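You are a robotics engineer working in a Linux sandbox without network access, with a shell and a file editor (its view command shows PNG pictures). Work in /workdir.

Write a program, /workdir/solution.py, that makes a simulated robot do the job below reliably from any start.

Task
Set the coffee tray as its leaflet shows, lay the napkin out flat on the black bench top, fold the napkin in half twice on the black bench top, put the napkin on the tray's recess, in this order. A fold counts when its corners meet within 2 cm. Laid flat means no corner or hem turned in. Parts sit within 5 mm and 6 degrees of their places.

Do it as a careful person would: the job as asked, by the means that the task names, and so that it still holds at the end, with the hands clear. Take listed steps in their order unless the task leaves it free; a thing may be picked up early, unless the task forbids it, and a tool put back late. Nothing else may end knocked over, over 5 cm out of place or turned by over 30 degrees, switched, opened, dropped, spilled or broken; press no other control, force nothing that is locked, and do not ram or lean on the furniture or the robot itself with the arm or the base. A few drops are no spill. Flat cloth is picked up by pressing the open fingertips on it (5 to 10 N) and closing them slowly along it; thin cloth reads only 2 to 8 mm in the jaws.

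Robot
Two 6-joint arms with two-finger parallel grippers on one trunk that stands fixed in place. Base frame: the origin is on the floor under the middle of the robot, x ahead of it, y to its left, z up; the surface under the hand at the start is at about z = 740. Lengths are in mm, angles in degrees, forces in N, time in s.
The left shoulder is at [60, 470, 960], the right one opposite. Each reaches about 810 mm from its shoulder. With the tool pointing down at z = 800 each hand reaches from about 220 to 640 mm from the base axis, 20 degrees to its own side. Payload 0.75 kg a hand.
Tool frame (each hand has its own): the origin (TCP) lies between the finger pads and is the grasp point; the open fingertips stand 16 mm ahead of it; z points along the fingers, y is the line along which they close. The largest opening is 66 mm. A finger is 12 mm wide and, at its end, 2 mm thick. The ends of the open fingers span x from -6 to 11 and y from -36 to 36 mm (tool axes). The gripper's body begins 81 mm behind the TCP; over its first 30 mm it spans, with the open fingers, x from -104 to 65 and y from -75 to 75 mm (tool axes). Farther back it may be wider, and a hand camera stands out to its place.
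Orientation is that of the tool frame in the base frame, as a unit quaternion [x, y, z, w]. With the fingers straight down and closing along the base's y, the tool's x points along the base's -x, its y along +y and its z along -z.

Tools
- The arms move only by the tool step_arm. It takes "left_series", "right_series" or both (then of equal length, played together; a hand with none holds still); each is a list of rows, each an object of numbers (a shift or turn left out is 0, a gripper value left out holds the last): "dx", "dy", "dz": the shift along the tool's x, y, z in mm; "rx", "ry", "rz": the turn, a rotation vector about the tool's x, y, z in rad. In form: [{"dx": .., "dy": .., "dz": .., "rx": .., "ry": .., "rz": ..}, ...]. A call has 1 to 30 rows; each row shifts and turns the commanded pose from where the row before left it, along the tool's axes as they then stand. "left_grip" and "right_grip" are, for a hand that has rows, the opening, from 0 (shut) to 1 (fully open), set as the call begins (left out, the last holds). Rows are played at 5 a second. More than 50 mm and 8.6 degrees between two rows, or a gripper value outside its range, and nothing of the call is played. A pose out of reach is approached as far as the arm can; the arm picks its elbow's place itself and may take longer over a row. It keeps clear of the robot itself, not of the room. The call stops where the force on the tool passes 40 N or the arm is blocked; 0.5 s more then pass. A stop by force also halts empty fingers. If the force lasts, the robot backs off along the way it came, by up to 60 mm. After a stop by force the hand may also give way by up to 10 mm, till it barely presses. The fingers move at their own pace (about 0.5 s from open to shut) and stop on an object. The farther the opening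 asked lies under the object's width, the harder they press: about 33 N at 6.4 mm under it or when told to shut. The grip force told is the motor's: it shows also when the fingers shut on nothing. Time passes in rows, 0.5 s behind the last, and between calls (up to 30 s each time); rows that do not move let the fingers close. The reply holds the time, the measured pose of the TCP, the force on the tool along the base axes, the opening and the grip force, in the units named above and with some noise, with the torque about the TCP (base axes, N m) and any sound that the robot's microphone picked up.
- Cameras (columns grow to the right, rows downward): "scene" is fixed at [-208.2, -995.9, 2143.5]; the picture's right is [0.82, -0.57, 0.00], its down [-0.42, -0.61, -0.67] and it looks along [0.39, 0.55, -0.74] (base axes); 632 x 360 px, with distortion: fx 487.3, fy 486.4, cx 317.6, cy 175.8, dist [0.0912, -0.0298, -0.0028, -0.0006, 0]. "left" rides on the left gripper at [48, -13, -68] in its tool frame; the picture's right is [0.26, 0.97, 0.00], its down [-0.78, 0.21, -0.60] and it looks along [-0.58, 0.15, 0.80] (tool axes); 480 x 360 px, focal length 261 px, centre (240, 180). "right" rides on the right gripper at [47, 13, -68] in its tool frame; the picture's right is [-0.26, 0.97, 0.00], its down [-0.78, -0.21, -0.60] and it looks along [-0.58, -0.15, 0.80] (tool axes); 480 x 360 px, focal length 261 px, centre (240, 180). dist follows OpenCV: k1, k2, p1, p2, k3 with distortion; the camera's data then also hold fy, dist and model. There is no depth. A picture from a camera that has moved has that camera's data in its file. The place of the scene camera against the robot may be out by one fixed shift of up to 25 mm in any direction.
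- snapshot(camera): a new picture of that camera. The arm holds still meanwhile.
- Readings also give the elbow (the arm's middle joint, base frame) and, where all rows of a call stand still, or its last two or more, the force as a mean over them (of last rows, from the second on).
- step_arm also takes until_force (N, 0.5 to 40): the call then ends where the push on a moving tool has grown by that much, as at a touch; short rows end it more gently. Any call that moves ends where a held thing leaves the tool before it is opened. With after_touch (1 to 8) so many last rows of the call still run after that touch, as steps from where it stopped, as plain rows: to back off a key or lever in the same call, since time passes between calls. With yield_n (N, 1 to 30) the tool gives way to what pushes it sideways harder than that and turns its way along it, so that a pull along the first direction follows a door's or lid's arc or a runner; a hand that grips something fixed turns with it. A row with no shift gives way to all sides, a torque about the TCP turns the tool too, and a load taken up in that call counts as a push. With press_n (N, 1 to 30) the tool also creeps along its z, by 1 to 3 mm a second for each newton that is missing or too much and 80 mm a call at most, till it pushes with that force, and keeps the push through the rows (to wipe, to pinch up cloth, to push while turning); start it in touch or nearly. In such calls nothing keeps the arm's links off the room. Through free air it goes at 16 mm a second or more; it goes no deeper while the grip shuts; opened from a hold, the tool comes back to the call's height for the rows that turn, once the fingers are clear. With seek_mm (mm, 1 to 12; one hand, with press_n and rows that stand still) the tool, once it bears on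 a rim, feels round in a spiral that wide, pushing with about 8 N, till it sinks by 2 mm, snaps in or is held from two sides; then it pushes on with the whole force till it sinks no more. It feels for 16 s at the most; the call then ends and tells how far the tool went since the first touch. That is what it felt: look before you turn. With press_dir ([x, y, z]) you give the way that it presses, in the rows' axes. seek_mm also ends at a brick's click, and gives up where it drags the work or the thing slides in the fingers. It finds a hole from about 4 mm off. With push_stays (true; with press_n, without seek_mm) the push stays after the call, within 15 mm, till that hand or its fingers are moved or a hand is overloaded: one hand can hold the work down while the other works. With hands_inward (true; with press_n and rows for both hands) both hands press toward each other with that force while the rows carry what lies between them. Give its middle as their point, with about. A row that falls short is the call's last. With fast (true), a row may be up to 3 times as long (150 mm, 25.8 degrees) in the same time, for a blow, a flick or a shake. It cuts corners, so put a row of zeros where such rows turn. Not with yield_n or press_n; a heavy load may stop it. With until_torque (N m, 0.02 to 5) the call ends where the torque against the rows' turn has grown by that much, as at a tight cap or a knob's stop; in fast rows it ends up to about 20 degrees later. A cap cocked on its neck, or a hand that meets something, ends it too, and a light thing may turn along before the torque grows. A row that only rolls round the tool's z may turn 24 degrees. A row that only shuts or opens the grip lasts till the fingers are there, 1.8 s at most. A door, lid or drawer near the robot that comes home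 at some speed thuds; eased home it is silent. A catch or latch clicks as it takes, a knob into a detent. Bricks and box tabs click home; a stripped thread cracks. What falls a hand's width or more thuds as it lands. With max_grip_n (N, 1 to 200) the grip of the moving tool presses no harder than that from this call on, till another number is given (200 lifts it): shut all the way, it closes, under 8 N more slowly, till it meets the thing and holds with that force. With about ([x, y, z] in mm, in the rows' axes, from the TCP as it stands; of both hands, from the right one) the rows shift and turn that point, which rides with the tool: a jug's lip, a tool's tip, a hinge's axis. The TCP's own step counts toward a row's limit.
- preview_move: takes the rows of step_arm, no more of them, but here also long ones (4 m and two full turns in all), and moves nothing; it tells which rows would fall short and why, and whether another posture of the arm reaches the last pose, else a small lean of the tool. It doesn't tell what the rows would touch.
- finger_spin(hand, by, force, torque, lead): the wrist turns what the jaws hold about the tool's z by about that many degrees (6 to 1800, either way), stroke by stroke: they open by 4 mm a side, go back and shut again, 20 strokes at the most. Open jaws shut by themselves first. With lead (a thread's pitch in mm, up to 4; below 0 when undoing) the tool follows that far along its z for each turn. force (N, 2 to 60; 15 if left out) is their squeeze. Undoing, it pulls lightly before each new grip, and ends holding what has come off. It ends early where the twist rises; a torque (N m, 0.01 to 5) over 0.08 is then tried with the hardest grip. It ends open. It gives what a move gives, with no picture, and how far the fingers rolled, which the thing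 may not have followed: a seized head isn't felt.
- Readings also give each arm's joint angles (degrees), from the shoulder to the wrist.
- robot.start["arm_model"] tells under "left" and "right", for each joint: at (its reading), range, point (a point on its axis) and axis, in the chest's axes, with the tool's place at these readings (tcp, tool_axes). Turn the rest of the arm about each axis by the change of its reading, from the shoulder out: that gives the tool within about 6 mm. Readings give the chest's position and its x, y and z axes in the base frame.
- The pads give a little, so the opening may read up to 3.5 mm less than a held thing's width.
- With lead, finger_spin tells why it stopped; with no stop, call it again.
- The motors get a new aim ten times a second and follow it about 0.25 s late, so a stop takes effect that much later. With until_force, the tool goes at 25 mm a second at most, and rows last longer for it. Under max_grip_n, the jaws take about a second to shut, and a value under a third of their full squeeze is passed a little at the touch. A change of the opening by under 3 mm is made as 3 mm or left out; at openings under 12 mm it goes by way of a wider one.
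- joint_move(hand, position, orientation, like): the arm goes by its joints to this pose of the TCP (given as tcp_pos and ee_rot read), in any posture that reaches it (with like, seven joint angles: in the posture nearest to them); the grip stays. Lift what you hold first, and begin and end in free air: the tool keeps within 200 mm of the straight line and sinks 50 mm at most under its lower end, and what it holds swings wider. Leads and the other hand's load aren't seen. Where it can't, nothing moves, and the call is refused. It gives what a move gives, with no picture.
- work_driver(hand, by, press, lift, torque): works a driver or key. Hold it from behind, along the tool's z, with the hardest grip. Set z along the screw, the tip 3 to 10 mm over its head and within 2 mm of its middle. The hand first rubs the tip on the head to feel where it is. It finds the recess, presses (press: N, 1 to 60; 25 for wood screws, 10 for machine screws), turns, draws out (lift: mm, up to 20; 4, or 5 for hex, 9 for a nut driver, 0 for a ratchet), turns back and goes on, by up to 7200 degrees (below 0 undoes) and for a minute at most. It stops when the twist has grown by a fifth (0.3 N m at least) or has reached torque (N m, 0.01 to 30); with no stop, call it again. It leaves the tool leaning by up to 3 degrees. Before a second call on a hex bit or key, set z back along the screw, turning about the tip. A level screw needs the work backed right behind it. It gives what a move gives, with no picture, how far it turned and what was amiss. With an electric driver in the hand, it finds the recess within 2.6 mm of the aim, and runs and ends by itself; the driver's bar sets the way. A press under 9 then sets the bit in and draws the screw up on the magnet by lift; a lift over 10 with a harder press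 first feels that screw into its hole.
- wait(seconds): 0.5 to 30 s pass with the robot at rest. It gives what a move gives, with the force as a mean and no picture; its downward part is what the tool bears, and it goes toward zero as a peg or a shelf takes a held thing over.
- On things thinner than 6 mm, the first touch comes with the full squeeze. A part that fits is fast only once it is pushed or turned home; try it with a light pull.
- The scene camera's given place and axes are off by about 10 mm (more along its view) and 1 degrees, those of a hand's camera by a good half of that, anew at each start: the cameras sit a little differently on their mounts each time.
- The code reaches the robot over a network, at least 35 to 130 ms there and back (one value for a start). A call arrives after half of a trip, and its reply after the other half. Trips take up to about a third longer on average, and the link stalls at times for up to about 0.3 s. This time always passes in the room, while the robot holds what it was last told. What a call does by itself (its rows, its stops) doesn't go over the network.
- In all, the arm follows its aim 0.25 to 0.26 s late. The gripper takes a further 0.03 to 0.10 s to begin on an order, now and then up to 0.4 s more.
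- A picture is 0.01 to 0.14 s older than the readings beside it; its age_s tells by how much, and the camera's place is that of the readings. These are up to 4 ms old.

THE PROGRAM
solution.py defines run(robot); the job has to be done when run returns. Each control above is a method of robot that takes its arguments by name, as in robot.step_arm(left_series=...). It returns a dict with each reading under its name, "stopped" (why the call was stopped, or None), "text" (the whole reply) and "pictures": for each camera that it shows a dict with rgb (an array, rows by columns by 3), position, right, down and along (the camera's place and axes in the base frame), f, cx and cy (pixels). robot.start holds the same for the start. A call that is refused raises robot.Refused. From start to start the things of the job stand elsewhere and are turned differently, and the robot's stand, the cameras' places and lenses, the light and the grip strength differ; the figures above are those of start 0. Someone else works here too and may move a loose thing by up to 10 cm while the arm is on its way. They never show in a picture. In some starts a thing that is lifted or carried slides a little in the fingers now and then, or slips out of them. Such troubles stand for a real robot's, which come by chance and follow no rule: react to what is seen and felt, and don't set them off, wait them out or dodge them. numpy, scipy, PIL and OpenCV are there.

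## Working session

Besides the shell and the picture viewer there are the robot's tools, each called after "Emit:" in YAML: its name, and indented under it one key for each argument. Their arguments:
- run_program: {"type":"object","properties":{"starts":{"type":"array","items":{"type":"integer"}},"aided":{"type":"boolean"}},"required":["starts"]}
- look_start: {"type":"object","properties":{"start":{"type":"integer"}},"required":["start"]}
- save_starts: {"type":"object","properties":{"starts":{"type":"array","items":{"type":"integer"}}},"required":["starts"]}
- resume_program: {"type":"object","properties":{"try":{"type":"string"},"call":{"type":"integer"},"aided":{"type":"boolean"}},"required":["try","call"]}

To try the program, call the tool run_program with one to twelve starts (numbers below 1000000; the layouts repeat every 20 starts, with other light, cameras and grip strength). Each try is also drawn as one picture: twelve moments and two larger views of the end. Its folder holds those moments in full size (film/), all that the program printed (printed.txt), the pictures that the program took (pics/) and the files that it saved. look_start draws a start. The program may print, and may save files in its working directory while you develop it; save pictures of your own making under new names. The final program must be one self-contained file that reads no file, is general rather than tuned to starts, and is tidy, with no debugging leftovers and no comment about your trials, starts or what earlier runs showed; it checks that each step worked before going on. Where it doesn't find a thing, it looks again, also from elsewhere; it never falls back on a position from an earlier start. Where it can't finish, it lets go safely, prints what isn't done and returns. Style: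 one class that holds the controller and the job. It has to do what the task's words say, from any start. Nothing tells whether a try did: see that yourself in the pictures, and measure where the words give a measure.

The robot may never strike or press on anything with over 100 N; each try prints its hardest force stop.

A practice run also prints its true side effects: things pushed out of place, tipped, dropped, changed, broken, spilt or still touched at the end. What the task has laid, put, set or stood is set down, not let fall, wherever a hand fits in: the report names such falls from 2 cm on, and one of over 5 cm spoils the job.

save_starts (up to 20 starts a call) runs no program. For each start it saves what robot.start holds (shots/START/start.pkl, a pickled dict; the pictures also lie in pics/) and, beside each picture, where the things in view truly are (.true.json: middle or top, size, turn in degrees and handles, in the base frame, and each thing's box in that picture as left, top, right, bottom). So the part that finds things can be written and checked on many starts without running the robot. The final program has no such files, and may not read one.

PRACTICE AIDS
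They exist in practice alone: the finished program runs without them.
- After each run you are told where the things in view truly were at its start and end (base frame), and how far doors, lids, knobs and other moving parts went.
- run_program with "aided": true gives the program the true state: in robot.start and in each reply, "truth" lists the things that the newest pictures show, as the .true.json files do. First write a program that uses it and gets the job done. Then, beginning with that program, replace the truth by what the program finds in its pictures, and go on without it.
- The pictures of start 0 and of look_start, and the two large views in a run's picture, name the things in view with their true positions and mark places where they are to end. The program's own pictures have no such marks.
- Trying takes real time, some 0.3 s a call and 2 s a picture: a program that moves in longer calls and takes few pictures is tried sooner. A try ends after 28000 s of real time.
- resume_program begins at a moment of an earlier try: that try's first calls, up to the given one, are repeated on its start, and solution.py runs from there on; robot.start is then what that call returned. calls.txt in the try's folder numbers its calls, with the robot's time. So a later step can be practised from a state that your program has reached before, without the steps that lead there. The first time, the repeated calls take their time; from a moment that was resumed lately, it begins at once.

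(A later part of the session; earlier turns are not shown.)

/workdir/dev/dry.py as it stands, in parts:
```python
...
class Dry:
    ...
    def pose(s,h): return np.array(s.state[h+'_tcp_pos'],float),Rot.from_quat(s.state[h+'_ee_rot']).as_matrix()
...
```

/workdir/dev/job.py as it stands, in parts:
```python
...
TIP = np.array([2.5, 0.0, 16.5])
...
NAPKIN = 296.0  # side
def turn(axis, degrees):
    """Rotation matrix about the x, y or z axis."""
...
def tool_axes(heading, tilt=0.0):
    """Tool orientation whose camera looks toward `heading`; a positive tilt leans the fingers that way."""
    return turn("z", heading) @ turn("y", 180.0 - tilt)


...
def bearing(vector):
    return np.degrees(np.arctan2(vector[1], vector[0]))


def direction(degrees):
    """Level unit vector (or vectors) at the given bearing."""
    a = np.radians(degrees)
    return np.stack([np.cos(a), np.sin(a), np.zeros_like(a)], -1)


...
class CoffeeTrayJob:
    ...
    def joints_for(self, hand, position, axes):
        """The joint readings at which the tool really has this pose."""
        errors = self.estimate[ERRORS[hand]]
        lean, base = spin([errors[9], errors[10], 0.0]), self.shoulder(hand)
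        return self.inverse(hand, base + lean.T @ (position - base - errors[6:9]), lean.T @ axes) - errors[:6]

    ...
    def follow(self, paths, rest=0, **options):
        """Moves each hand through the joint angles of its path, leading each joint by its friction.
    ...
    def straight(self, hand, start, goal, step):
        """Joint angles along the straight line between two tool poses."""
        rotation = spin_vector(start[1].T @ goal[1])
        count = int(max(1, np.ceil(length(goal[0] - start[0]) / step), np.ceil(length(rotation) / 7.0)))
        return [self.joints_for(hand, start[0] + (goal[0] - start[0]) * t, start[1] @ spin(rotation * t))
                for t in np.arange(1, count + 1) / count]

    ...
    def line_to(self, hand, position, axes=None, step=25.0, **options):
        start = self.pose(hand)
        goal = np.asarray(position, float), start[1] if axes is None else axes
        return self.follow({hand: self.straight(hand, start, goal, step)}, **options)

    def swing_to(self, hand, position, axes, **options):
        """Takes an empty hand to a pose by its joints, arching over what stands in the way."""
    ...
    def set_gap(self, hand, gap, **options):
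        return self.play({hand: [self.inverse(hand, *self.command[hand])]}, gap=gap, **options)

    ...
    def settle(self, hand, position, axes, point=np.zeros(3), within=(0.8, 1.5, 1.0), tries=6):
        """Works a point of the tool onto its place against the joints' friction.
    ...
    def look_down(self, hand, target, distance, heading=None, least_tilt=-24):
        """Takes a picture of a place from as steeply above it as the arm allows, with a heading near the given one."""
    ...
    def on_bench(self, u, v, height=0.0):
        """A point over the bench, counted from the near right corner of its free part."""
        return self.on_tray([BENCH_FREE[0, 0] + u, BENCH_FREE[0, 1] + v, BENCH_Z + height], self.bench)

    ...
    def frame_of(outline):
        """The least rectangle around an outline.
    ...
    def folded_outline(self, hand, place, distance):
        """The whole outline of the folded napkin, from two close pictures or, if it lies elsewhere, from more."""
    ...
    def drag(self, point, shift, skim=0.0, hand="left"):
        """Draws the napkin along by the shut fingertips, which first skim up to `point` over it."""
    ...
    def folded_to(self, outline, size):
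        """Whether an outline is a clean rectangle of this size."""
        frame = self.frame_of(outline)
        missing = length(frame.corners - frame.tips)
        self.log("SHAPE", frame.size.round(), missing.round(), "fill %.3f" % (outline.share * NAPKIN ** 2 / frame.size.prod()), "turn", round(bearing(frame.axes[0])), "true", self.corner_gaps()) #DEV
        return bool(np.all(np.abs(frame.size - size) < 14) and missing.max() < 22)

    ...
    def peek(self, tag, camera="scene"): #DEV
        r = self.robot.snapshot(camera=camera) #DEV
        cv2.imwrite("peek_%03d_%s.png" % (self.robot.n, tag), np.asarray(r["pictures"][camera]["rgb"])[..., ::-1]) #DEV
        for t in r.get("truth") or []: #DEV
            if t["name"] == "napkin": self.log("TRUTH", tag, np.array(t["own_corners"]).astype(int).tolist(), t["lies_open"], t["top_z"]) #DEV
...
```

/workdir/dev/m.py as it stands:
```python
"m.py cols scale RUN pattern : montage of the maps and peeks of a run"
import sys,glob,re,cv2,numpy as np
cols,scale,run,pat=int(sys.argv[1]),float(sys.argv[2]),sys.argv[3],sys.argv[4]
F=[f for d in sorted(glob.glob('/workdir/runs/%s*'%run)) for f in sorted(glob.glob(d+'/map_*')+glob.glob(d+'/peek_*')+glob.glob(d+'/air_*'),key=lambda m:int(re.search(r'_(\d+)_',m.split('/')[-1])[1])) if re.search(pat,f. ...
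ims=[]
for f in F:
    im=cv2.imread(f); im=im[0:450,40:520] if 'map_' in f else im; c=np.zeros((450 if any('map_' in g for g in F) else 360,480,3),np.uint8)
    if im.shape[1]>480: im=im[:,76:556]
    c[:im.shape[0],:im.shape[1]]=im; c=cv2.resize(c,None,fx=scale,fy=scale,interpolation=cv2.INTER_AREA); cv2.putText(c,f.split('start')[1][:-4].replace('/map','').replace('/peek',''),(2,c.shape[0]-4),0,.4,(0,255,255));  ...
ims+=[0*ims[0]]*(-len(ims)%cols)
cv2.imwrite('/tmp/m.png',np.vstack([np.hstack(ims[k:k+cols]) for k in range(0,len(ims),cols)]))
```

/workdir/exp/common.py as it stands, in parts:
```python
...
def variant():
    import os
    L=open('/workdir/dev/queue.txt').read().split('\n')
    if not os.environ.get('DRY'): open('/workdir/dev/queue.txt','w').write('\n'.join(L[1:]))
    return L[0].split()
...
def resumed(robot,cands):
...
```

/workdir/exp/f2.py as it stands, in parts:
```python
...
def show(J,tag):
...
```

```bash
cd /workdir; cat src/70_fold.py src/80_dev.py src/90_run.py; cat exp/common.py exp/f4.py exp/n1.py; sed -n 1,40p exp/f2.py
```

```text
    # ---------------------------------------------------------------- folding

    def middle_line(self, outline):
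        """The places at which the right and the left hand pinch the line midway between the near and the far hem."""
        frame = self.frame_of(outline)
        deep, across = frame.axes @ (outline.points - frame.middle).T
        hems = [np.polyfit(across[on], deep[on], 1) for side in (-1, 1) for on in [(side * deep > 90) & (np.abs(across) < 120)]]
        middle = np.mean(hems, 0)
        ends = across[np.abs(deep - np.polyval(middle, across)) < 15]
        return np.array([frame.middle + [np.polyval(middle, end), end] @ frame.axes for end in (ends.min() + 30, ends.max() - 30)])

    def present(self, outline, hold_of, goal):
        """Shifts and turns the flat napkin until the right hand reaches its hold; gives the outline then, or None.

        `hold_of` gives an outline's hold and the pleat's bearing there, and `goal` is where the napkin's middle then lies.
        """
        for attempt in range(5):
            point, inward = hold_of(outline)
            pose = self.pinch_pose("right", point, inward)
            if pose and abs(wrap(pose[0] - inward, 180)) < 7 + 3 * attempt and outline.share > 0.93:
                return outline
            shift, veer = goal - outline.middle, wrap(self.bench[2] - 3 - bearing(self.frame_of(outline).axes[0]))
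            self.log("present", shift.round(), round(veer), "%.2f" % outline.share) #DEV
            if outline.share < 0.93 or not self.shift_napkin(outline, shift, veer):
                return None
            outline = self.survey_napkin()
        return None

    def fold_by_middle(self, outline):
        """Folds the napkin in half: lifted by its middle line, its halves hang side by side and are laid down together."""
        def hold_of(outline):
            right, left = self.middle_line(outline)
            return right, bearing(left - right)

        outline = self.present(outline, hold_of, self.on_bench(152, 168))
        if not outline:
            return False
        holds = dict(zip(("right", "left"), self.middle_line(outline)))
        line, spacing = bearing(holds["left"] - holds["right"]), length(holds["left"] - holds["right"]) + 3
        self.use("right")
        self.log("MIDLINE", (np.array(list(holds.values())) - self.on_bench(0, 0))[:, :2].round().tolist()); self.mark("mid%d" % self.robot.n) #DEV
        if not (all(self.press_on(hand, point, line, 47, 8, either_way=False) for hand, point in holds.items()) and self.gather(SIDE)):
            self.ease_off([hand for hand in SIDE if self.tip(hand)[2] < BENCH_Z + 20], 47)
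            return False
        self.tell("held", self.on_bench(0, 0)) #DEV
        stroke = ((255, 165), (215, 124), (65, 15), (40, 8))
        ways = {hand: [(point + 110 * UP, line), (point + 170 * UP, line),
                       *[(self.on_bench(u, 50 + spacing * (hand == "left"), z), 90) for u, z in stroke]] for hand, point in holds.items()}
        self.carry({hand: way[:3] for hand, way in ways.items()}, rest=2)
        self.tell("hang", self.on_bench(0, 0)); self.log("tips", *[(self.tip(h) - self.on_bench(0, 0)).round() for h in holds], *self.gap.values()) #DEV
        self.carry({hand: way[3:] for hand, way in ways.items()}, rest=2)
        self.tell("down", self.on_bench(0, 0)); self.log("tips", *[(self.tip(h) - self.on_bench(0, 0)).round() for h in holds], *self.gap.values()) #DEV
        held = all(map(self.holds_cloth, SIDE))
        for hand in SIDE:
            self.let_go(hand)
        return held

    def lower_corners(self):
        """The left and right corner that lie on the bench under the held half, as the left hand sees them; or None."""
        held, corners = self.tip("left"), []
        for heading, lean, outward in ((-110, 8, 135), (-58, -27, 225)):
            self.pivot("left", spin(lean * direction(-15)) @ tool_axes(heading))
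            self.heading["left"] = heading
            outline = self.napkin_outline([self.napkin_view(self.snap("left"))], reach_over=15.0)
            if outline is None:
                return None
            ahead = np.where(outline.points[:, 0] < held[0] - 50, outline.points @ direction(outward), -np.inf)
            index = int(ahead.argmax())
            self.draw("laid", outline, marks=[outline.points[index]]) #DEV
            if not outline.sighted[(index + np.arange(-8, 9)) % len(ahead)].all():
                return None
            corners.append(outline.points[index] + 2 * direction(outward))
        self.tell("view", self.on_bench(0, 0)); self.log("lower", (np.array(corners) - self.on_bench(0, 0))[:, :2].round().tolist(), round(length(corners[0] - corners[1]))) #DEV
        return corners

    def fold_by_corners(self, outline, spacing=250.0):
        """Folds the napkin in half: held by its near corners, it is laid down half way and turned back over itself."""
        def hold_of(outline):
            frame = self.frame_of(outline)
            return frame.tips[0] - 28 * frame.outward[0], bearing(-frame.outward[0])

        outline = self.present(outline, hold_of, self.on_bench(150, 165))
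        if not (outline and self.take_two_corners(outline, 90)):
            return False
        for attempt, splay in enumerate((45.0, 25.0, 60.0)):
            stroke = ((50, 200), (0, 305), (0, 300), (0, 295), (50, 240), (165, 125))
            if not self.hoist(spacing, [(u, self.home()[1], z, 90.0) for u, z in stroke], (-splay, splay - 180)):
                return False
            corners = self.lower_corners()
            if corners and abs(length(corners[0] - corners[1]) - NAPKIN) < 18 + 5 * attempt:
                break
        else:
            corners = None
        self.mark("view%d" % self.robot.n) #DEV
        if corners is None:
            self.lay_down(1, spacing)
            return False
        middle, line = np.mean(corners, 0), bearing(corners[0] - corners[1])
        for stroke, step in ((((125, 115), (100, 92), (75, 70)), 26.0), (((60, 58), (45, 45), (32, 20), (27, 7)), 14.0)):
            self.carry({hand: [(middle + back * direction(line - 90) - side * spacing / 2 * direction(line) + z * UP,
                                line - 90 + 45 * side) for back, z in stroke] for hand, side in SIDE.items()}, step, rest=2)
        self.tell("down", self.on_bench(0, 0)) #DEV
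        held = all(map(self.holds_cloth, SIDE))
        self.ease_off(SIDE)
        return held

    def folded_to(self, outline, size):
        """Whether an outline is a clean rectangle of this size."""
        frame = self.frame_of(outline)
        missing = length(frame.corners - frame.tips)
        self.log("SHAPE", frame.size.round(), missing.round(), "fill %.3f" % (outline.share * NAPKIN ** 2 / frame.size.prod()), "turn", round(bearing(frame.axes[0])), "true", self.corner_gaps()) #DEV
        return bool(np.all(np.abs(frame.size - size) < 14) and missing.max() < 22)

    def fold_again(self, outline, hems):
        """Folds the strip in half by its middle line; its hems lie on the far side (1) or the near one (-1)."""
        frame = self.frame_of(outline)
        point, way = frame.middle + [10 * hems, 3] @ frame.axes, bearing(frame.axes[0])
        if not self.pinch("left", point, way, 65, 7):
            return False
        self.tell("mid", self.on_bench(0, 0)) #DEV
        stroke = ((330, 190), (250, 124), (80, 15), (50, 8))
        self.carry({"left": [(point + 120 * UP, way), (point + 190 * UP, way), (self.on_bench(120, *stroke[0]), 0)]}, rest=2)
        self.tell("hang", self.on_bench(0, 0)); self.log("hang gap", self.gap["left"]) #DEV
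        self.carry({"left": [(self.on_bench(120, v, z), 0) for v, z in stroke[1:]]}, rest=2)
        held = self.holds_cloth("left")
        self.let_go("left")
        return held

    def fold_twice(self, outline):
        """Folds the flat napkin twice; gives its outline then, or None where a fold has gone amiss."""
        by_middle = self.pinch_pose("right", self.on_bench(152, 50), 90) is not None
        if not (self.fold_by_middle(outline) if by_middle else self.fold_by_corners(outline)):
            return None
        self.put_down()
        self.mark("f1_%d" % self.robot.n) #DEV
        outline = self.folded_outline("left", self.on_bench(105, 170), 350)
        if not (self.folded_to(outline, (NAPKIN / 2, NAPKIN)) and self.fold_again(outline, 1 if by_middle else -1)):
            return None
        self.mark("f2_%d" % self.robot.n) #DEV
        outline = self.folded_outline("left", self.on_bench(125, 120), 270)
        return outline if self.folded_to(outline, NAPKIN / 2) else None

    # ---------------------------------------------------------------- the napkin's way to the tray

    def lift_to_recess(self, hand, outline):
        """Takes the folded napkin by the crease that faces the tray, and draws it over the rim into the recess."""
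        frame = self.frame_of(outline)
        back, crease, left = frame.axes[1], bearing(frame.axes[0]), direction(90 + self.estimate[TRAY_POSE][2])
        point = frame.middle - (frame.size[1] / 2 - 20) * back
        goal = self.on_tray([RECESS_U, -36.0, RECESS_Z])
        if not self.pinch(hand, point, crease, 40, 10):
            self.let_go(hand)
            return
        way = bearing(left) - 90
        self.tell("picked", self.on_bench(0, 0)) #DEV
        self.carry({hand: [(point + 30 * UP - 10 * back, crease), (point + 50 * UP - 35 * back, crease),
                           (goal + 70 * left + 42 * UP, way)]}, rest=1)
        self.carry({hand: [(goal + 15 * left + 20 * UP, way), (goal + 10 * UP, way)]}, step=14, rest=2)
        self.tell("brought", self.on_bench(0, 0)) #DEV
        self.ease_off([hand], 40, RECESS_Z + 2)

    def put_in_recess(self, outline):
        """Brings the folded napkin to the middle of the recess; tells whether it lies there, still folded."""
        middle = self.on_tray([RECESS_U, 0.0, RECESS_Z])
        hand = "left" if length((middle - self.shoulder("left"))[:2]) < 670 else "right"
        for attempt in range(5):
            self.use(hand)
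            off = self.to_tray(outline.middle)[:2] - [RECESS_U, 0.0]
            self.log("OFF", off.round()) #DEV
            if length(off) < 14 + 2 * attempt:
                return True
            if off[1] > TRAY_HALF[1] - 30:
                self.lift_to_recess(hand, outline)
            else:
                self.shift_napkin(outline, at_height(middle - outline.middle, 0), 0.0, hand, RECESS_Z)
            outline = self.folded_outline(hand, middle, 280)
            if not self.folded_to(outline, NAPKIN / 2):
                return False
        return False

    def do_napkin(self):
        """Lays the napkin flat, folds it and puts it on the tray, beginning anew where a step goes amiss."""
        for attempt in range(5):
            self.done = [step for step in self.done if step in PARTS]
            outline = self.lay_flat(attempt > 0)
            self.done.append("flat")
            self.mark("flat%d" % self.robot.n) #DEV
            outline = self.fold_twice(outline)
            if outline:
                self.done.append("folded")
                if self.put_in_recess(outline):
                    self.done.append("placed")
                    return
        raise self.Trouble("the napkin's folds did not come out")

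    # ---------------------------------------------------------------- the whole job

    def leave(self):
        """Sets down whatever the hands still hold, and takes them clear."""
        for hand in SIDE:
            if 15 < self.gap[hand] < OPENING - 4 and self.reply[hand + "_gripper_force"] > 5:
                self.line_to(hand, at_height(self.pose(hand)[0], BENCH_Z + 15), step=6, until_force=12)
                self.release(hand, OPENING)
        if self.estimate[TRAY_POSE].any():
            self.put_down()
        self.park("left")

    def work(self):
        """Does the job, and prints how it stands."""
        try:
            self.locate_tray()
            for hand in SIDE:
                self.calibrate_arm(hand)
                self.park(hand)
            self.set_tray()
            self.do_napkin()
        except (self.Trouble, self.robot.Refused) as trouble:
            print("Stopped:", trouble)
        self.leave()
        steps = {**{name: "setting the " + name for name in PARTS}, "flat": "laying the napkin flat",
                 "folded": "folding the napkin", "placed": "putting the napkin on the recess"}
        undone = [words for step, words in steps.items() if step not in self.done]
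        print("Not done: %s." % ", ".join(undone) if undone else "The tray is set, and the folded napkin lies on its recess.")
    def log(self, *a): #DEV
        print("%6.1f #%d" % (self.reply.get("time_s", 0), getattr(self.robot, "n", 0)), *a, file=open("log.txt", "a")) #DEV
    def peek(self, tag, camera="scene"): #DEV
        r = self.robot.snapshot(camera=camera) #DEV
        cv2.imwrite("peek_%03d_%s.png" % (self.robot.n, tag), np.asarray(r["pictures"][camera]["rgb"])[..., ::-1]) #DEV
        for t in r.get("truth") or []: #DEV
            if t["name"] == "napkin": self.log("TRUTH", tag, np.array(t["own_corners"]).astype(int).tolist(), t["lies_open"], t["top_z"]) #DEV
    def mark(self, tag, **extra): #DEV
        save(self, self.robot, tag, **extra) #DEV
    def draw(self, tag, outline, corners=(), marks=()): #DEV
        im, grid = self.picture #DEV
        im = np.where(im[..., 1:2] > 0, self.mosaic[..., ::-1] * 1.3, 0).clip(0, 255).astype(np.uint8).copy() #DEV
        px = lambda p: tuple(int(round(v)) for v in (self.to_tray(p) - self.to_tray(grid[0, 0]))[1::-1]) #DEV
        for p, s in zip(outline.points[::3], outline.sighted[::3]) if outline else (): cv2.circle(im, px(p), 0, (0, 255, 0) if s else (255, 0, 255)) #DEV
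        for k in corners: #DEV
            cv2.line(im, px(k.tip), px(k.tip + 22 * k.inward), (255, 255, 0)) #DEV
            cv2.putText(im, "%d %d/%d" % (k.angle, *k.runs), px(k.tip), 0, 0.45, (255, 255, 255)) #DEV
        for p in marks: cv2.circle(im, px(p), 3, (255, 0, 0), -1) #DEV
        cv2.imwrite("map_%03d_%s.png" % (self.robot.n, tag), im) #DEV
    def truth(self, name="napkin"): #DEV
        return next((t for t in self.reply.get("truth") or [] if name in t["name"]), None) #DEV
    def tell(self, tag, origin=(0, 0, 0)): #DEV
        t = self.truth() #DEV
        if t: self.log("TRUTH", tag, (np.array(t["own_corners"]) - origin).astype(int).tolist(), t["lies_open"], t["top_z"]) #DEV
    def true_part(self, name): #DEV
        LONG = dict(glass='small water glass', dish='brass candle dish', pumpkin='mini pumpkin', pot='red sugar pot', jug='little cream jug', saucer='little saucer', cup='green coffee cup', lid='wooden sugar lid', candle='night light candle') #DEV
        t, tray = self.truth(LONG[name]), self.truth("oak coffee tray") #DEV
        if tray: self.true_tray = tray #DEV
        if not t or not hasattr(self, "true_tray"): return None #DEV
        yaw = t["yaw"] + {"jug": 180, "pumpkin": 90}.get(name, 0) #DEV
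        c = np.array([*t["centre"][:2], t["foot_top_z"][0]]) - (8.5 * direction(yaw) if name == "cup" else 0) #DEV
        ty = wrap(self.true_tray["yaw"], 90) #DEV
        return self.on_tray(self.to_tray(c, [*self.true_tray["centre"][:2], ty])), yaw - ty + self.estimate[36], t["tilt"] #DEV
    def miss_of(self, part): #DEV
        t = self.true_part(part.name) #DEV
        return t and "%s y%s t%d" % ((t[0] - part.foot).round(1), "" if part.yaw is None else round(wrap(t[1] - part.yaw, PARTS[part.name].period)), t[2]) #DEV
    def check_parts(self): #DEV
        for n, p in self.parts.items(): #DEV
            t = self.true_part(n) #DEV
            if t and (length(t[0] - p.foot) > 4.5 or t[2] > 3): self.log("!! OFF", n, self.miss_of(p)) #DEV
    def corner_gaps(self): #DEV
        t = self.truth() #DEV
        if t: C = np.array(t["own_corners"]); return sorted(round(length(C[k] - C[k - 1])) for k in range(4)) + [round(length(C[k] - C[k + 2])) for k in (0, 1)] #DEV
    def draw_air(self, view, grid, rows, columns): #DEV
        im = self.from_above(view, view.rgb, grid)[..., ::-1].clip(0, 255).astype(np.uint8).copy(); m = np.zeros(im.shape[:2], np.uint8); m[rows, columns] = 1 #DEV
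        cv2.drawContours(im, cv2.findContours(m, cv2.RETR_EXTERNAL, cv2.CHAIN_APPROX_NONE)[0], -1, (0, 255, 0)); cv2.imwrite("air_%03d_low.png" % self.robot.n, im) #DEV


def run(robot):
    CoffeeTrayJob(robot).work()
class X:
    def __init__(s,J,robot): s.J=J; s.robot=robot; s.ty=round((J.estimate[35]+72)/100)*100-72
    def W(s,p):
        "truth -> calibrated world"
        return s.J.on_tray(np.array(p,float)-[460,s.ty,0])
    def tc(s): return s.W(s.J.truth()['own_corners'])
    def uv(s,tag):
        J=s.J; o=J.on_bench(0,0); t=J.truth(); J.log(tag,(s.tc()-o).round().astype(int).tolist(),t['lies_open'],t['top_z']-740,'tips',[(J.tip(h)-o).round().astype(int).tolist() for h in('right','left')],[J.gap[h] for h in('right','left')])
def begin(robot):
    "calibrated job with virtual parts"
    import os,json
    robot=Rec(robot)
    if os.environ.get('DRY'):
        J,_=restore(CoffeeTrayJob,robot,*os.environ['DRY'].split())
        return J,X(J,robot)
    key=lambda s:'%.0f %.0f %.0f'%tuple(np.round(s['pictures']['scene']['position']))
    known=json.load(open('/workdir/dev/cal.json'))
    if key(robot.start) in known:
        J,_=restore(CoffeeTrayJob,robot,known[key(robot.start)],'cal'); J.note(robot.start); J.command=dict(J.reading); J.adrift=set(SIDE); J.heading={}
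        J.park('right')
    else:
        J=CoffeeTrayJob(robot); J.locate_tray()
        for h in SIDE: J.calibrate_arm(h); J.park(h)
        J.done=list(PARTS); J.parts={n:J.place_of(n) for n in PARTS}; J.mark('cal')
    return J,X(J,robot)
def variant():
    import os
    L=open('/workdir/dev/queue.txt').read().split('\n')
    if not os.environ.get('DRY'): open('/workdir/dev/queue.txt','w').write('\n'.join(L[1:]))
    return L[0].split()
def spread4(x,tag):
    C=x.tc(); x.uv(tag); x.J.log(tag,'SPREAD',round(max(length(a-b) for a in C for b in C)))
def resumed(robot,cands):
    "restore the checkpoint whose readings match robot.start"
    import os,pickle
    robot=Rec(robot)
    if os.environ.get('DRY'): return restore(CoffeeTrayJob,robot,*os.environ['DRY'].split())[0]
    def off(c):
        st=pickle.load(open('/workdir/runs/%s/ck_%s.pkl'%c,'rb'))[0]
        return sum(length(st['reading'][h][0]-robot.start[h+'_tcp_pos']) for h in SIDE)
    c=min(cands,key=off); print(c,round(off(c),1))
    return restore(CoffeeTrayJob,robot,*c)[0]
exec(open('/workdir/exp/common.py').read())
exec(open('/workdir/exp/f2.py').read().split('def run')[0].split('\n',1)[1])
def run(robot):
    v=variant(); print(v)
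    J=resumed(robot,[('095_start2','f1_140')])
    P=dict(d=118,gap=62,press=7,to=26); P.update(eval('dict(%s)'%' '.join(v))); P=Record(**P)
    way=180; point=J.on_bench(30+P.d,165)
    A=tool_axes(-130,0)
    def view(tag):
        pos,ax=J.pose('left'); J.line_to('left',pos+60*UP)
        tgt=J.on_bench(175,165,10)
        for h,t in [(h,t) for t in (25,15,5,0,-10) for h in (180,-165,-150)]:
            B=tool_axes(h,t); p=J.aim('left',tgt,150,B); p[2]=max(p[2],785)
            if J.reaches('left',p,B,1) and J.clearance(p,B,66)>10: break
        else: print('none')
        print(h,t); J.swing_to('left',p,B,gap=66,rest=2,max_grip_n=200); J.peek(tag,'left'); show(J,tag)
    J.press_on('left',point,0,P.gap,P.press); A=J.pose('left')[1]
    J.play({'left':[J.inverse('left',*J.command['left'])]*4},gap=P.to,max_grip_n=7); show(J,'soft'); here=J.tip('left')
    view('a')
    J.hover('left',at_height(here,BENCH_Z),A,30,8); show(J,'back'); J.set_gap('left',0,max_grip_n=200); show(J,'firm'); J.peek('firm','left')
    J.set_gap('left',24); view('b')
    J.hover('left',at_height(here,BENCH_Z),A,30,8); show(J,'back'); J.set_gap('left',0,max_grip_n=200); show(J,'firm')
    J.carry({'left':[(point+120*UP,0),(point+190*UP,0)]},rest=2); show(J,'hang')
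exec(open('/workdir/exp/common.py').read())
class Budget(Exception): pass
LIMIT=[150]
_lift=CoffeeTrayJob.lift_napkin
def lift(J,o,*a):
    if J.robot.n>LIMIT[0]: raise Budget()
    return _lift(J,o,*a)
CoffeeTrayJob.lift_napkin=lift
_ft=CoffeeTrayJob.folded_to
def ft(J,o,size):
    ok=_ft(J,o,size); g=J.corner_gaps(); J.log('VERDICT',ok)
    return ok if g is None else g[1]<30 if np.ndim(size) else max(g)<40
CoffeeTrayJob.folded_to=ft
def run(robot):
    import traceback,os
    J,x=begin(robot); J.fold_gap=47; J.log('TY',x.ty)
    if os.environ.get('DRY')and os.environ.get('AIR'):
        CoffeeTrayJob.smooth_out=lambda J,o:(o,False); low=CoffeeTrayJob.lowest_corner
        CoffeeTrayJob.lowest_corner=lambda J:(low(J),J.tip('left')+[20,10,-350])[1]
    elif os.environ.get('DRY'):
        CoffeeTrayJob.folded_to=lambda J,o,s:(_ft(J,o,s),True)[1]; CoffeeTrayJob.smooth_out=lambda J,o:(o,True)
    try: J.do_napkin(); J.log('RESULT done')
    except Budget: J.log('RESULT budget')
    except Exception: J.log('RESULT',traceback.format_exc()[-600:])
    J.leave()
exec(open('/workdir/exp/common.py').read())
def show(J,tag):
    t=J.truth()
    if not t: J.log(tag,'no truth'); return
    C=np.array(t['own_corners'])-J.on_bench(0,0)
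    if not hasattr(J,'order'):
        r=np.argsort(C[:,1]); R=sorted(r[:2],key=lambda k:C[k,2]); Lf=[next(j for j in r[2:] if (j-k)%2) for k in R]
        J.order=[R[0],R[1],Lf[1],Lf[0]]
    C=C[J.order]
    print('%-8s'%tag,' '.join('%4d%4d%3d |'%tuple(c) for c in C),'top',int(t['top_z'])-740,'gap',J.gap['left'],J.gap['right'],[round(length(C[k]-C[k-3])) for k in range(4)],round(max(length(a-b) for a in C for b in C)))
def run(robot):
    import os
    v=variant(); print(v)
    J=resumed(robot,[('095_start7','f1_105'),('095_start2','f1_140'),('095_start12','f1_142')])
    P=dict(d=85,off=0,gaps=(65,),press=7,sq=200,tr=0,end=(90,45),tilt=0,to=0,up=2); P.update(eval('dict(%s)'%' '.join(v))); P=Record(**P)
    o=J.folded_outline('left',J.on_bench(105,170),350); show(J,'strip')
    f=J.frame_of(o); way=bearing(f.axes[0]); point=f.middle+[P.d-f.size[0]/2,P.off]@f.axes
    J.press_on('left',point,way,P.gaps[0],P.press)
    hold=lambda force: J.play({'left':[J.inverse('left',*J.command['left'])]},gap=0,max_grip_n=force)
    z=lambda:round(J.tip('left')[2]-740,1)
    print('tip',(J.tip('left')-J.on_bench(0,0)).round(1))
    J.play({'left':[J.inverse('left',*J.command['left'])]*(4 if P.to else 1)},gap=P.to,max_grip_n=7); show(J,'soft')
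    if P.to: print(z()); J.line_to('left',J.pose('left')[0]+P.up*UP,rest=1); show(J,'raised'); print(z(),J.reply['left_ft_force'])
    for g in P.gaps[1:]:
        pos,axes=J.pose('left')
        J.line_to('left',pos+5*UP,step=3,rest=1); J.set_gap('left',g,max_grip_n=200); show(J,'opened')
        J.line_to('left',pos+1*UP,step=3); J.bear_down('left',P.press,BENCH_Z+2); hold(7); show(J,'soft')
    if P.sq>7: hold(P.sq); show(J,'firm')
    e=sum(P.gaps[1:])/2.2; u,w=P.end
    J.carry({'left':[(point+(120-e)*UP,way),(point+(190-e)*UP,way),(J.on_bench(u,w+280-e,190-e),0)]},rest=2); show(J,'hang')
    J.carry({'left':[(J.on_bench(u,w+200,124-e),0),(J.on_bench(u,w+30+e,15),0),(J.on_bench(u,w+e,8),0)]},rest=2); show(J,'down')
    J.let_go('left'); show(J,'free')
    if P.tr:
        o=J.folded_outline('left',J.on_bench(u,w+70),270); J.mark('f2')
```

```bash
cd /workdir; cat dev/go.sh; cat src/40_room.py; cat > exp/e1.py <<'EOF'
exec(open('/workdir/exp/common.py').read())
exec(open('/workdir/exp/f2.py').read().split('def run')[0].split('\n',1)[1])
def path(J,poses,step=14,**k):
    q=[];start=J.pose('left')
    for tip,ax in poses:
        goal=(tip-ax@TIP,ax); q+=J.straight('left',start,goal,step); start=goal
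    return J.follow({'left':q},**k)
def run(robot):
    v=variant(); print(v)
    J=resumed(robot,[('095_start2','f1_140')])
    P=dict(edge=390,over=28,t=78,d=75,drag='mid',gu=10); P.update(eval('dict(%s)'%' '.join(v))); P=Record(**P)
    o=J.folded_outline('left',J.on_bench(105,170),350); show(J,'strip')
    f=J.frame_of(o); end=f.middle+f.size[1]/2*f.axes[1]; ev=(end-J.on_bench(0,0))[1]
    shift=(P.edge+P.over-ev)*direction(90); print('shift',shift,f.size,bearing(f.axes[0]))
    J.drag(end-P.d*f.axes[1],shift); show(J,'dragged')
    J.look_down('left',J.on_bench(105,380),200); 
    ax=lambda t:turn('x',-t)@tool_axes(0)
    u=(end-J.on_bench(0,0))[0]+P.gu
    for t in (90,80,70,60,0,-30): print(t,J.joints_for('left',J.on_bench(u,P.edge+4,2)-ax(t)@TIP,ax(t)).round())
    A=ax(P.t); grip=J.on_bench(u,P.edge+5,2)
    J.swing_to('left',J.on_bench(u,P.edge+90,90),A,gap=60)
    path(J,[(grip+60*direction(90),A)],25,rest=2); J.peek('a','left')
    path(J,[(grip+8*direction(90),A)],rest=2); J.settle('left',grip-A@TIP,A,TIP,within=(1.5,1.5,2),tries=3); J.peek('b','left'); show(J,'at'); print((J.tip('left')-grip).round(1),J.reply['left_ft_force'])
    J.set_gap('left',0,max_grip_n=200); J.peek('c','left'); J.peek('c'); show(J,'shut')
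    b=lambda v,z:J.on_bench(u,v,z)
    path(J,[(b(380,50),ax(70)),(b(330,110),ax(50))],rest=2); show(J,'up'); J.peek('d','left')
    path(J,[(b(270,120),ax(25)),(b(210,105),ax(0))],rest=2); show(J,'over'); J.peek('e','left'); J.peek('e')
    path(J,[(b(165,65),ax(-20))],rest=2); show(J,'near'); J.peek('f','left')
    path(J,[(b(145,35),ax(-30))],rest=2); show(J,'low'); J.peek('g','left')
    path(J,[(b(142,12),ax(-30))],rest=2); show(J,'down'); J.peek('h','left')
    J.set_gap('left',24); show(J,'open'); J.peek('i','left')
    pos,A=J.pose('left'); J.line_to('left',pos-50*A[:,2],step=10); show(J,'free')
    o=J.folded_outline('left',J.on_bench(105,190),270); J.folded_to(o,NAPKIN/2)
EOF
printf '\n\n' > dev/queue.txt; python3 dev/build.py exp/e1.py; DRY="095_start2 f1_140" python3 dev/dry.py 095_start2 144 2>&1 | tail -30
```

```text
#!/bin/bash
# go.sh exp/X.py : build and dry-run on a flat napkin
cd /workdir; python3 dev/build.py $1; DRY="048_start7 flat" timeout 500 python3 dev/dry.py 048_start7 158 2>&1 | tail -${2:-4}

    # ---------------------------------------------------------------- keeping clear

    @staticmethod
    def skin(corners, pitch):
        """Points on the faces of a six-sided piece, given by its corners in the order of `box_corners`."""
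        cube = corners.reshape(2, 2, 2, 3)
        counts = [int(length(np.diff(cube, axis=k)).max() / pitch) + 2 for k in range(3)]
        shares = np.stack(np.meshgrid(*[np.linspace(0, 1, n) for n in counts], indexing="ij"), -1).reshape(-1, 3)
        shares = shares[np.any((shares == 0) | (shares == 1), 1)]
        a, b, c = (np.stack([1 - share, share], 1) for share in shares.T)
        return np.einsum("ni,nj,nk,ijkl->nl", a, b, c, cube)

    def gripper_skin(self, gap):
        """Points on the gripper's surface in the tool frame: those of the fingers, and those of the body."""
        key = round(gap)
        if key not in self.skins:
            self.skins[key] = (np.vstack([self.skin(piece, 7.0) for piece in self.finger_pieces(key)]),
                               np.vstack([self.skin(box_corners(*box), 14.0) for box in BODY_BOXES]))
        return self.skins[key]

    def room_around(self, points, spared=(), tray=True):
        """Least distance of these points from the fixtures, the tray and all parts but the spared ones."""
        if not self.estimate[TRAY_POSE].any():
            return np.inf
        u, v, z = self.to_tray(points, self.bench).T
        room = min((WALL_U - u).min(), np.maximum(v - CLUTTER_V, z - CLUTTER_Z).min(),
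                   *(np.maximum(0.89 * (foot - u) + 0.45 * (z - BENCH_Z), side * (end - v)).min() for foot, end, side in LEAFLETS))
        if tray:
            local = self.to_tray(points)
            rim = np.where(local[:, 0] > PLATE_U + 3, PLATE_Z, RIM_Z)
            room = min(room, np.maximum((np.abs(local[:, :2]) - TRAY_HALF).max(1), z - rim).min())
        for name, part in self.parts.items():
            if name not in spared:
                room = min(room, self.distance_to(self.posts(part), points))
        return room

    def clearance(self, position, axes, gap, spared=(), over_tray=False):
        """Room around the gripper; its fingers may come near the spared parts, the bench and, if so told, the tray."""
        fingers, body = (position + points @ axes.T for points in self.gripper_skin(gap))
        return min(self.room_around(fingers, spared, not over_tray), self.room_around(body), body[:, 2].min() - BENCH_Z)

    def room_beside(self, hand, position, axes):
        """Distance of a gripper at this pose from the other gripper, its wrist included."""
        other = OTHER[hand]
        there, there_axes = self.pose(other)
        if length(position - 120 * axes[:, 2] - there + 120 * there_axes[:, 2]) > 380:
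            return np.inf
        points = (position + np.vstack(self.gripper_skin(OPENING)) @ axes.T - there) @ there_axes
        boxes = [(piece.min(0), piece.max(0)) for piece in self.finger_pieces(self.gap[other])] + list(BODY_BOXES)
        return min(length(np.maximum(np.maximum(low - points, points - high), 0)).min() for low, high in boxes)

    @staticmethod
    def posts(part):
        """Upright cylinders that hold a part, each as x, y, radius and top."""
        spec = PARTS[part.name]
        posts = [[*part.foot[:2], spec.radius, part.foot[2] + spec.height]]
        if spec.lug and part.yaw is None:
            posts[0][2] = sum(spec.lug)
        elif spec.lug:
            posts.append([*(part.foot + spec.lug[0] * direction(part.yaw))[:2], spec.lug[1], posts[0][3]])
        return np.array(posts)

    @staticmethod
    def distance_to(posts, points):
        return min(np.maximum(np.hypot(points[:, 0] - x, points[:, 1] - y) - radius, points[:, 2] - top).min()
                   for x, y, radius, top in posts)

    def part_hull(self, part):
        """Points around a part."""
        ring = direction(np.arange(0, 360, 30))
        return np.vstack([[x, y, z] + 1.04 * radius * ring for x, y, radius, top in self.posts(part)
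                          for z in (part.foot[2], top)])
UNDEFINED show in run
UNDEFINED show in run
UNDEFINED show in run
UNDEFINED show in run
UNDEFINED show in run
UNDEFINED show in run
UNDEFINED show in run
UNDEFINED show in run
UNDEFINED show in run
UNDEFINED show in run
UNDEFINED show in run
[]
strip     155  20  1 |  165  24  1 |  174 313  4 |  169 310  1 | top 15 gap 66.0 35.7 [11, 289, 7, 290] 294
shift [  0.   131.94   0.  ] [182.81 187.8 ] -0.3641281127929687
dragged   155  20  1 |  165  24  1 |  174 313  4 |  169 310  1 | top 15 gap 2 35.7 [11, 289, 7, 290] 294
90 [-15.  65. 106.  78.  95. -80.]
80 [-14.  58. 111.  77.  86. -78.]
70 [-13.  51. 116.  76.  77. -75.]
60 [-10.  44. 119.  74.  67. -71.]
0 [ 21.  26. 118.   3.  38.  22.]
-30 [ 35.  37. 105. -25.  62.  56.]
at        155  20  1 |  165  24  1 |  174 313  4 |  169 310  1 | top 15 gap 60.0 35.7 [11, 289, 7, 290] 294
[236.3  56.2  65.8] [0, 0, 0.0]
shut      155  20  1 |  165  24  1 |  174 313  4 |  169 310  1 | top 15 gap 2 35.7 [11, 289, 7, 290] 294
up        155  20  1 |  165  24  1 |  174 313  4 |  169 310  1 | top 15 gap 2 35.7 [11, 289, 7, 290] 294
over      155  20  1 |  165  24  1 |  174 313  4 |  169 310  1 | top 15 gap 2 35.7 [11, 289, 7, 290] 294
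near      155  20  1 |  165  24  1 |  174 313  4 |  169 310  1 | top 15 gap 2 35.7 [11, 289, 7, 290] 294
low       155  20  1 |  165  24  1 |  174 313  4 |  169 310  1 | top 15 gap 2 35.7 [11, 289, 7, 290] 294
down      155  20  1 |  165  24  1 |  174 313  4 |  169 310  1 | top 15 gap 2 35.7 [11, 289, 7, 290] 294
open      155  20  1 |  165  24  1 |  174 313  4 |  169 310  1 | top 15 gap 24.0 35.7 [11, 289, 7, 290] 294
free      155  20  1 |  165  24  1 |  174 313  4 |  169 310  1 | top 15 gap 24.0 35.7 [11, 289, 7, 290] 294
dry ok: calls 92 rows 1150 cpu 2
```

```bash
cd /workdir; cat dev/dry.py; tail -5 dry/log.txt 2>/dev/null; ls
```

```text
"""dry.py RUN CALL : runs solution.py against a crude stand-in (ideal arms, napkin drawn as a still quad) to catch coding errors"""
import sys,os,runpy,numpy as np,cv2,time; sys.path.insert(0,'/workdir/dev')
from lib import load,Rot
import job
L=load(f'/workdir/runs/{sys.argv[1]}/log.pkl'); N=int(sys.argv[2])
calls=[r for n,k,r in L if n!='note']; first=int(sys.argv[3]) if len(sys.argv)>3 else 0
calls=calls[:N-first+1]
class Dry:
    class Refused(Exception): pass
    def __init__(s):
        s.state=dict(next(r for r in calls[::-1] if 'left_tcp_pos' in r)); s.state.pop('pictures',None); s.start={**calls[0],**s.state}
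        s.truth=next((r['truth'] for r in calls[::-1] if any(t['name']=='napkin' for t in r.get('truth') or [])),[])
        s.mount=job.CoffeeTrayJob(type('F',(),{'start':load('/workdir/runs/035_start2/log.pkl')[0][2]})).mount; s.n=0; s.rows=0
    def rep(s,**k): s.n+=1; return {**s.state,'stopped':None,'truth':s.truth,**k}
    def pose(s,h): return np.array(s.state[h+'_tcp_pos'],float),Rot.from_quat(s.state[h+'_ee_rot']).as_matrix()
    def step_arm(s,**kw):
        for h in ('left','right'):
            p,R=s.pose(h)
            for r in kw.get(h+'_series',[]):
                d=np.array([r.get(k,0) for k in('dx','dy','dz')]); w=[r.get(k,0) for k in('rx','ry','rz')]
                assert np.linalg.norm(d)<50.01*(3 if kw.get('fast') else 1) and np.isfinite(d).all(); p=p+R@d; R=R@Rot.from_rotvec(w).as_matrix(); s.rows+=1
            s.state[h+'_tcp_pos']=p; s.state[h+'_ee_rot']=Rot.from_matrix(R).as_quat(); s.state[h+'_ft_force']=[0,0,float(np.clip(748-(p+16*R[:,2])[2],0,20))*3]; s.state.pop(h+'_mean force',None)
            if h+'_grip' in kw: s.state[h+'_finger_gap']=max(2,66*kw[h+'_grip'])
        return s.rep()
    def joint_move(s,hand,position,orientation,like=None): s.state[hand+'_tcp_pos']=position; s.state[hand+'_ee_rot']=orientation; return s.rep()
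    def wait(s,**k): return s.rep()
    def snapshot(s,camera):
        h='left' if camera=='scene' else camera
        p,R=s.pose(h); e=p+R@s.mount[h][0]; A=R@s.mount[h][1]; im=np.full((360,480,3),70,np.uint8)
        for t in s.truth:
            if t['name']=='napkin':
                c=np.array(t['own_corners'],float); c=c.mean(0)+1.05*(c-c.mean(0)) if t['lies_open']>0.6 else np.array(t['centre'])+np.array([[-74,-74,0],[74,-74,0],[74,74,0],[-74,74,0]])*[1,2 if t['lies_open']>.35 else 1,1]; c[:,2]=741; l=(c-e)@A; l[:,2]=np.maximum(l[:,2],5); cv2.fillPoly(im,[(l[:,:2]/l[:,2:]*261+[240,180]).astype(np.int32)],(220,110,50))
        s.n+=1; return dict(stopped=None,truth=s.truth,pictures={camera:dict(rgb=im,position=e,right=A[:,0],down=A[:,1],along=A[:,2],f=261,cx=240,cy=180)})
os.makedirs('/tmp/dry',exist_ok=True); os.chdir('/tmp/dry'); os.system('rm -f /tmp/dry/*'); r=Dry(); t=time.time()
runpy.run_path('/workdir/solution.py')['run'](r); print('dry ok: calls',r.n,'rows',r.rows,'cpu',round(time.time()-t))
__pycache__
dev
exp
pics
runs
shots
solution.py
src
start0
```

```bash
cd /workdir; sed -e 's/^    path(J,\[(grip+60/    print(grip,J.tip("left"),J.joints("left"))\n&/' -e 's/^    path(J,\[(grip+8/    print(grip,J.tip("left"),J.joints("left"))\n&/' exp/e1.py > exp/tmp.py; python3 dev/build.py exp/tmp.py >/dev/null; DRY="095_start2 f1_140" python3 dev/dry.py 095_start2 144 2>&1 | sed -n 8,16p; tail /tmp/dry/log.txt
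```

```text
60 [-10.  44. 119.  74.  67. -71.]
0 [ 21.  26. 118.   3.  38.  22.]
-30 [ 35.  37. 105. -25.  62.  56.]
[387.26 336.51 742.  ] [272.7   80.   940.81] [ 44.74  85.89  11.31 108.2  147.83  11.46]
[387.26 336.51 742.  ] [247.99  76.82 870.23] [ 46.88  92.73  11.31  98.75 147.57   0.29]
at        155  20  1 |  165  24  1 |  174 313  4 |  169 310  1 | top 15 gap 60.0 35.7 [11, 289, 7, 290] 294
[236.3  56.2  65.8] [0, 0, 0.0]
shut      155  20  1 |  165  24  1 |  174 313  4 |  169 310  1 | top 15 gap 2 35.7 [11, 289, 7, 290] 294
up        155  20  1 |  165  24  1 |  174 313  4 |  169 310  1 | top 15 gap 2 35.7 [11, 289, 7, 290] 294
 270.9 #59 TRUTH e [[413, -37, 741], [427, 253, 741], [432, 256, 744], [423, -33, 741]] 0.5 755.0
 270.9 #62 TRUTH f [[413, -37, 741], [427, 253, 741], [432, 256, 744], [423, -33, 741]] 0.5 755.0
 270.9 #65 TRUTH g [[413, -37, 741], [427, 253, 741], [432, 256, 744], [423, -33, 741]] 0.5 755.0
 270.9 #68 TRUTH h [[413, -37, 741], [427, 253, 741], [432, 256, 744], [423, -33, 741]] 0.5 755.0
 270.9 #70 TRUTH i [[413, -37, 741], [427, 253, 741], [432, 256, 744], [423, -33, 741]] 0.5 755.0
 270.9 #77 TRUTH folded [[155, 20, 1], [169, 310, 1], [174, 313, 4], [165, 24, 1]] 0.5 755.0
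 270.9 #82 TRUTH folded [[155, 20, 1], [169, 310, 1], [174, 313, 4], [165, 24, 1]] 0.5 755.0
 270.9 #87 TRUTH folded [[155, 20, 1], [169, 310, 1], [174, 313, 4], [165, 24, 1]] 0.5 755.0
 270.9 #92 TRUTH survey 0.25 [[155, 20, 1], [169, 310, 1], [174, 313, 4], [165, 24, 1]] 0.5 755.0
 270.9 #92 SHAPE [191. 187.] [ 2. 89. 28. 33.] fill 0.622 turn -1 true [7, 11, 289, 290, 294, 286]
```

```bash
cd /workdir; python3 dev/build.py exp/e1.py >/dev/null; printf '\n\n' > dev/queue.txt
```

```text
(no output)
```

Emit:
resume_program:
  try: "095_start2"
  call: 140
  aided: true

```text
start 2: the program ran to its end; ended at 317 s after 40 calls; force stops 0; side effects: none; picture: runs/107_start2/film.png
truly, at the start (base frame, mm): small water glass middle [723.0, -265.0, 776.0], turned 140.0 degrees; brass candle dish middle [681.0, -425.0, 746.0], turned 75.0 degrees; mini pumpkin middle [696.0, -350.0, 763.0], turned 99.0 degrees; red sugar pot middle [354.0, -461.0, 759.0], turned -77.0 degrees; little cream jug middle [536.0, -343.0, 766.0], turned 96.0 degrees; little saucer middle [430.0, -359.0, 748.0], turned 71.0 degrees; green coffee cup middle [300.0, -361.0, 765.0], turned -79.0 degrees; wooden sugar lid middle [494.0, -455.0, 753.0], turned -147.0 degrees; night light candle middle [602.0, -407.0, 751.0], turned 108.0 degrees; napkin middle [416.0, 140.0, 760.0], its own corners [[466.0, 237.0, 741.0], [413.0, 145.0, 741.0], [336.0, 71.0, 741.0], [308.0, 143.0, 741.0]], 22% lying open; black bench top top [545.0, -67.0, 740.0], turned 90.0 degrees; tray's recess top [391.0, -172.0, 748.0], turned -90.0 degrees; oak coffee tray middle [460.0, -172.0, 749.0], turned -90.0 degrees; pin frog middle [315.0, -535.0, 750.0], turned -90.0 degrees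; raffia spool middle [395.0, -535.0, 754.0], turned -90.0 degrees; stem tape middle [475.0, -535.0, 749.0], turned -90.0 degrees
truly, at the end (base frame, mm): small water glass middle [723.0, -265.0, 776.0], turned 140.0 degrees; brass candle dish middle [681.0, -425.0, 746.0], turned 75.0 degrees; mini pumpkin middle [696.0, -350.0, 763.0], turned 99.0 degrees; red sugar pot middle [354.0, -461.0, 759.0], turned -77.0 degrees; little cream jug middle [536.0, -343.0, 766.0], turned 96.0 degrees; little saucer middle [430.0, -359.0, 748.0], turned 71.0 degrees; green coffee cup middle [300.0, -361.0, 765.0], turned -79.0 degrees; wooden sugar lid middle [494.0, -455.0, 753.0], turned -147.0 degrees; night light candle middle [602.0, -407.0, 751.0], turned 108.0 degrees; napkin middle [358.0, 131.0, 745.0], its own corners [[414.0, 64.0, 741.0], [431.0, 68.0, 748.0], [432.0, 57.0, 741.0], [424.0, 68.0, 741.0]], 25% lying open; black bench top top [545.0, -67.0, 740.0], turned 90.0 degrees; pin frog middle [315.0, -535.0, 750.0], turned -90.0 degrees; raffia spool middle [395.0, -535.0, 754.0], turned -90.0 degrees; stem tape middle [475.0, -535.0, 749.0], turned -90.0 degrees; oak coffee tray middle [460.0, -172.0, 749.0], turned -90.0 degrees; brown box inner wall middle [430.0, -632.0, 741.0], turned to -0.0 degrees (shut 90.0, open 0.0)
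truly, parts that move: brown box inner wall turns from 90 (shut) to 0 (open) degrees: -0 at the start, -0 to -0 on the way, -0 at the end
[]
('095_start2', 'f1_140') 0.7
strip     155  20  1 |  165  24  1 |  174 313  4 |  169 310  1 | top 15 gap 65.6 35.7 [11, 289, 7, 290] 294
shift [  0.   103.66   0.  ] [151.18 306.91] -0.614990234375
dragged   156 121  1 |  166 125  1 |  176 413 -1 |  171 409 -4 | top 16 gap 0.0 35.7 [11, 288, 7, 288] 293
90 [-15.  65. 109.  78.  95. -83.]
80 [-15.  57. 114.  77.  86. -80.]
70 [-13.  50. 118.  76.  76. -77.]
60 [-10.  44. 122.  75.  67. -73.]
0 [ 22.  25. 121.   3.  36.  23.]
-30 [ 36.  36. 108. -25.  61.  57.]
at        156 121  1 |  166 125  1 |  176 413 -1 |  171 409 -4 | top 16 gap 60.0 35.7 [11, 288, 7, 288] 293
[-0.8  0.4  0.1] [2.3, 1.0, -5.8]
shut      156 121  1 |  166 125  1 |  176 413  4 |  170 410 -2 | top 16 gap 2.0 35.7 [11, 288, 9, 289] 293
up        156 121  1 |  166 125  1 |  150 371 89 |  125 367 81 | top 123 gap 2.0 35.7 [11, 262, 27, 261] 265
over      156 121  1 |  166 125  1 |  171 192117 |  166 232117 | top 123 gap 2.0 35.7 [11, 134, 40, 161] 161
near      156 121  1 |  166 125  1 |  165 136 65 |  169 159 76 | top 82 gap 2.0 35.7 [11, 65, 26, 85] 85
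low       156 121  1 |  166 125  1 |  162 116 24 |  167 132 37 | top 50 gap 2.0 35.7 [11, 25, 21, 39] 39
down      156 121  1 |  166 125  1 |  164 114  1 |  167 124  8 | top 27 gap 2.0 35.7 [11, 11, 13, 13] 13
open      156 121  1 |  166 125  1 |  169 113  1 |  172 125  9 | top 22 gap 24.0 35.7 [11, 12, 15, 18] 18
free      156 121  1 |  166 125  1 |  174 114  1 |  173 125  8 | top 22 gap 24.1 35.7 [11, 14, 13, 19] 19
```

```bash
cd /workdir; ls runs/107_start2; cat runs/107_start2/log.txt | tail -3; python3 dev/m.py 4 0.9 107_start2 'peek_*' 
```

```text
calls.txt
film
film.png
log.pkl
log.txt
map_004_folded.png
map_040_folded.png
peek_016_a.png
peek_019_b.png
peek_021_c.png
peek_022_c.png
peek_024_d.png
peek_026_e.png
peek_027_e.png
peek_029_f.png
peek_031_g.png
peek_033_h.png
peek_035_i.png
pics
printed.txt
solution.py
 307.8 #35 TRUTH i [[414, 64, 741], [430, 68, 749], [427, 56, 741], [424, 68, 741]] 0.25 762.0
 316.4 #40 TRUTH folded [[156, 121, 1], [173, 125, 8], [174, 114, 1], [166, 125, 1]] 0.25 762.0
 316.4 #40 SHAPE [158. 154.] [ 8. 12.  9.  2.] fill 0.907 turn -1 true [11, 13, 14, 19, 19, 10]
```

```bash
cd /workdir; cat dev/m.py; ls -t /tmp/*.png | head -3
```

```text
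"m.py cols scale RUN pattern : montage of the maps and peeks of a run"
import sys,glob,re,cv2,numpy as np
cols,scale,run,pat=int(sys.argv[1]),float(sys.argv[2]),sys.argv[3],sys.argv[4]
F=[f for d in sorted(glob.glob('/workdir/runs/%s*'%run)) for f in sorted(glob.glob(d+'/map_*')+glob.glob(d+'/peek_*')+glob.glob(d+'/air_*'),key=lambda m:int(re.search(r'_(\d+)_',m.split('/')[-1])[1])) if re.search(pat,f.split('/')[-1])]
ims=[]
for f in F:
    im=cv2.imread(f); im=im[0:450,40:520] if 'map_' in f else im; c=np.zeros((450 if any('map_' in g for g in F) else 360,480,3),np.uint8)
    if im.shape[1]>480: im=im[:,76:556]
    c[:im.shape[0],:im.shape[1]]=im; c=cv2.resize(c,None,fx=scale,fy=scale,interpolation=cv2.INTER_AREA); cv2.putText(c,f.split('start')[1][:-4].replace('/map','').replace('/peek',''),(2,c.shape[0]-4),0,.4,(0,255,255)); ims.append(c)
ims+=[0*ims[0]]*(-len(ims)%cols)
cv2.imwrite('/tmp/m.png',np.vstack([np.hstack(ims[k:k+cols]) for k in range(0,len(ims),cols)]))
/tmp/m.png
/tmp/m2.png
/tmp/m1.png
```

```bash
cd /workdir; python3 dev/m.py 4 0.9 107_start2 'peek_|040'
```

```text
(no output)
```

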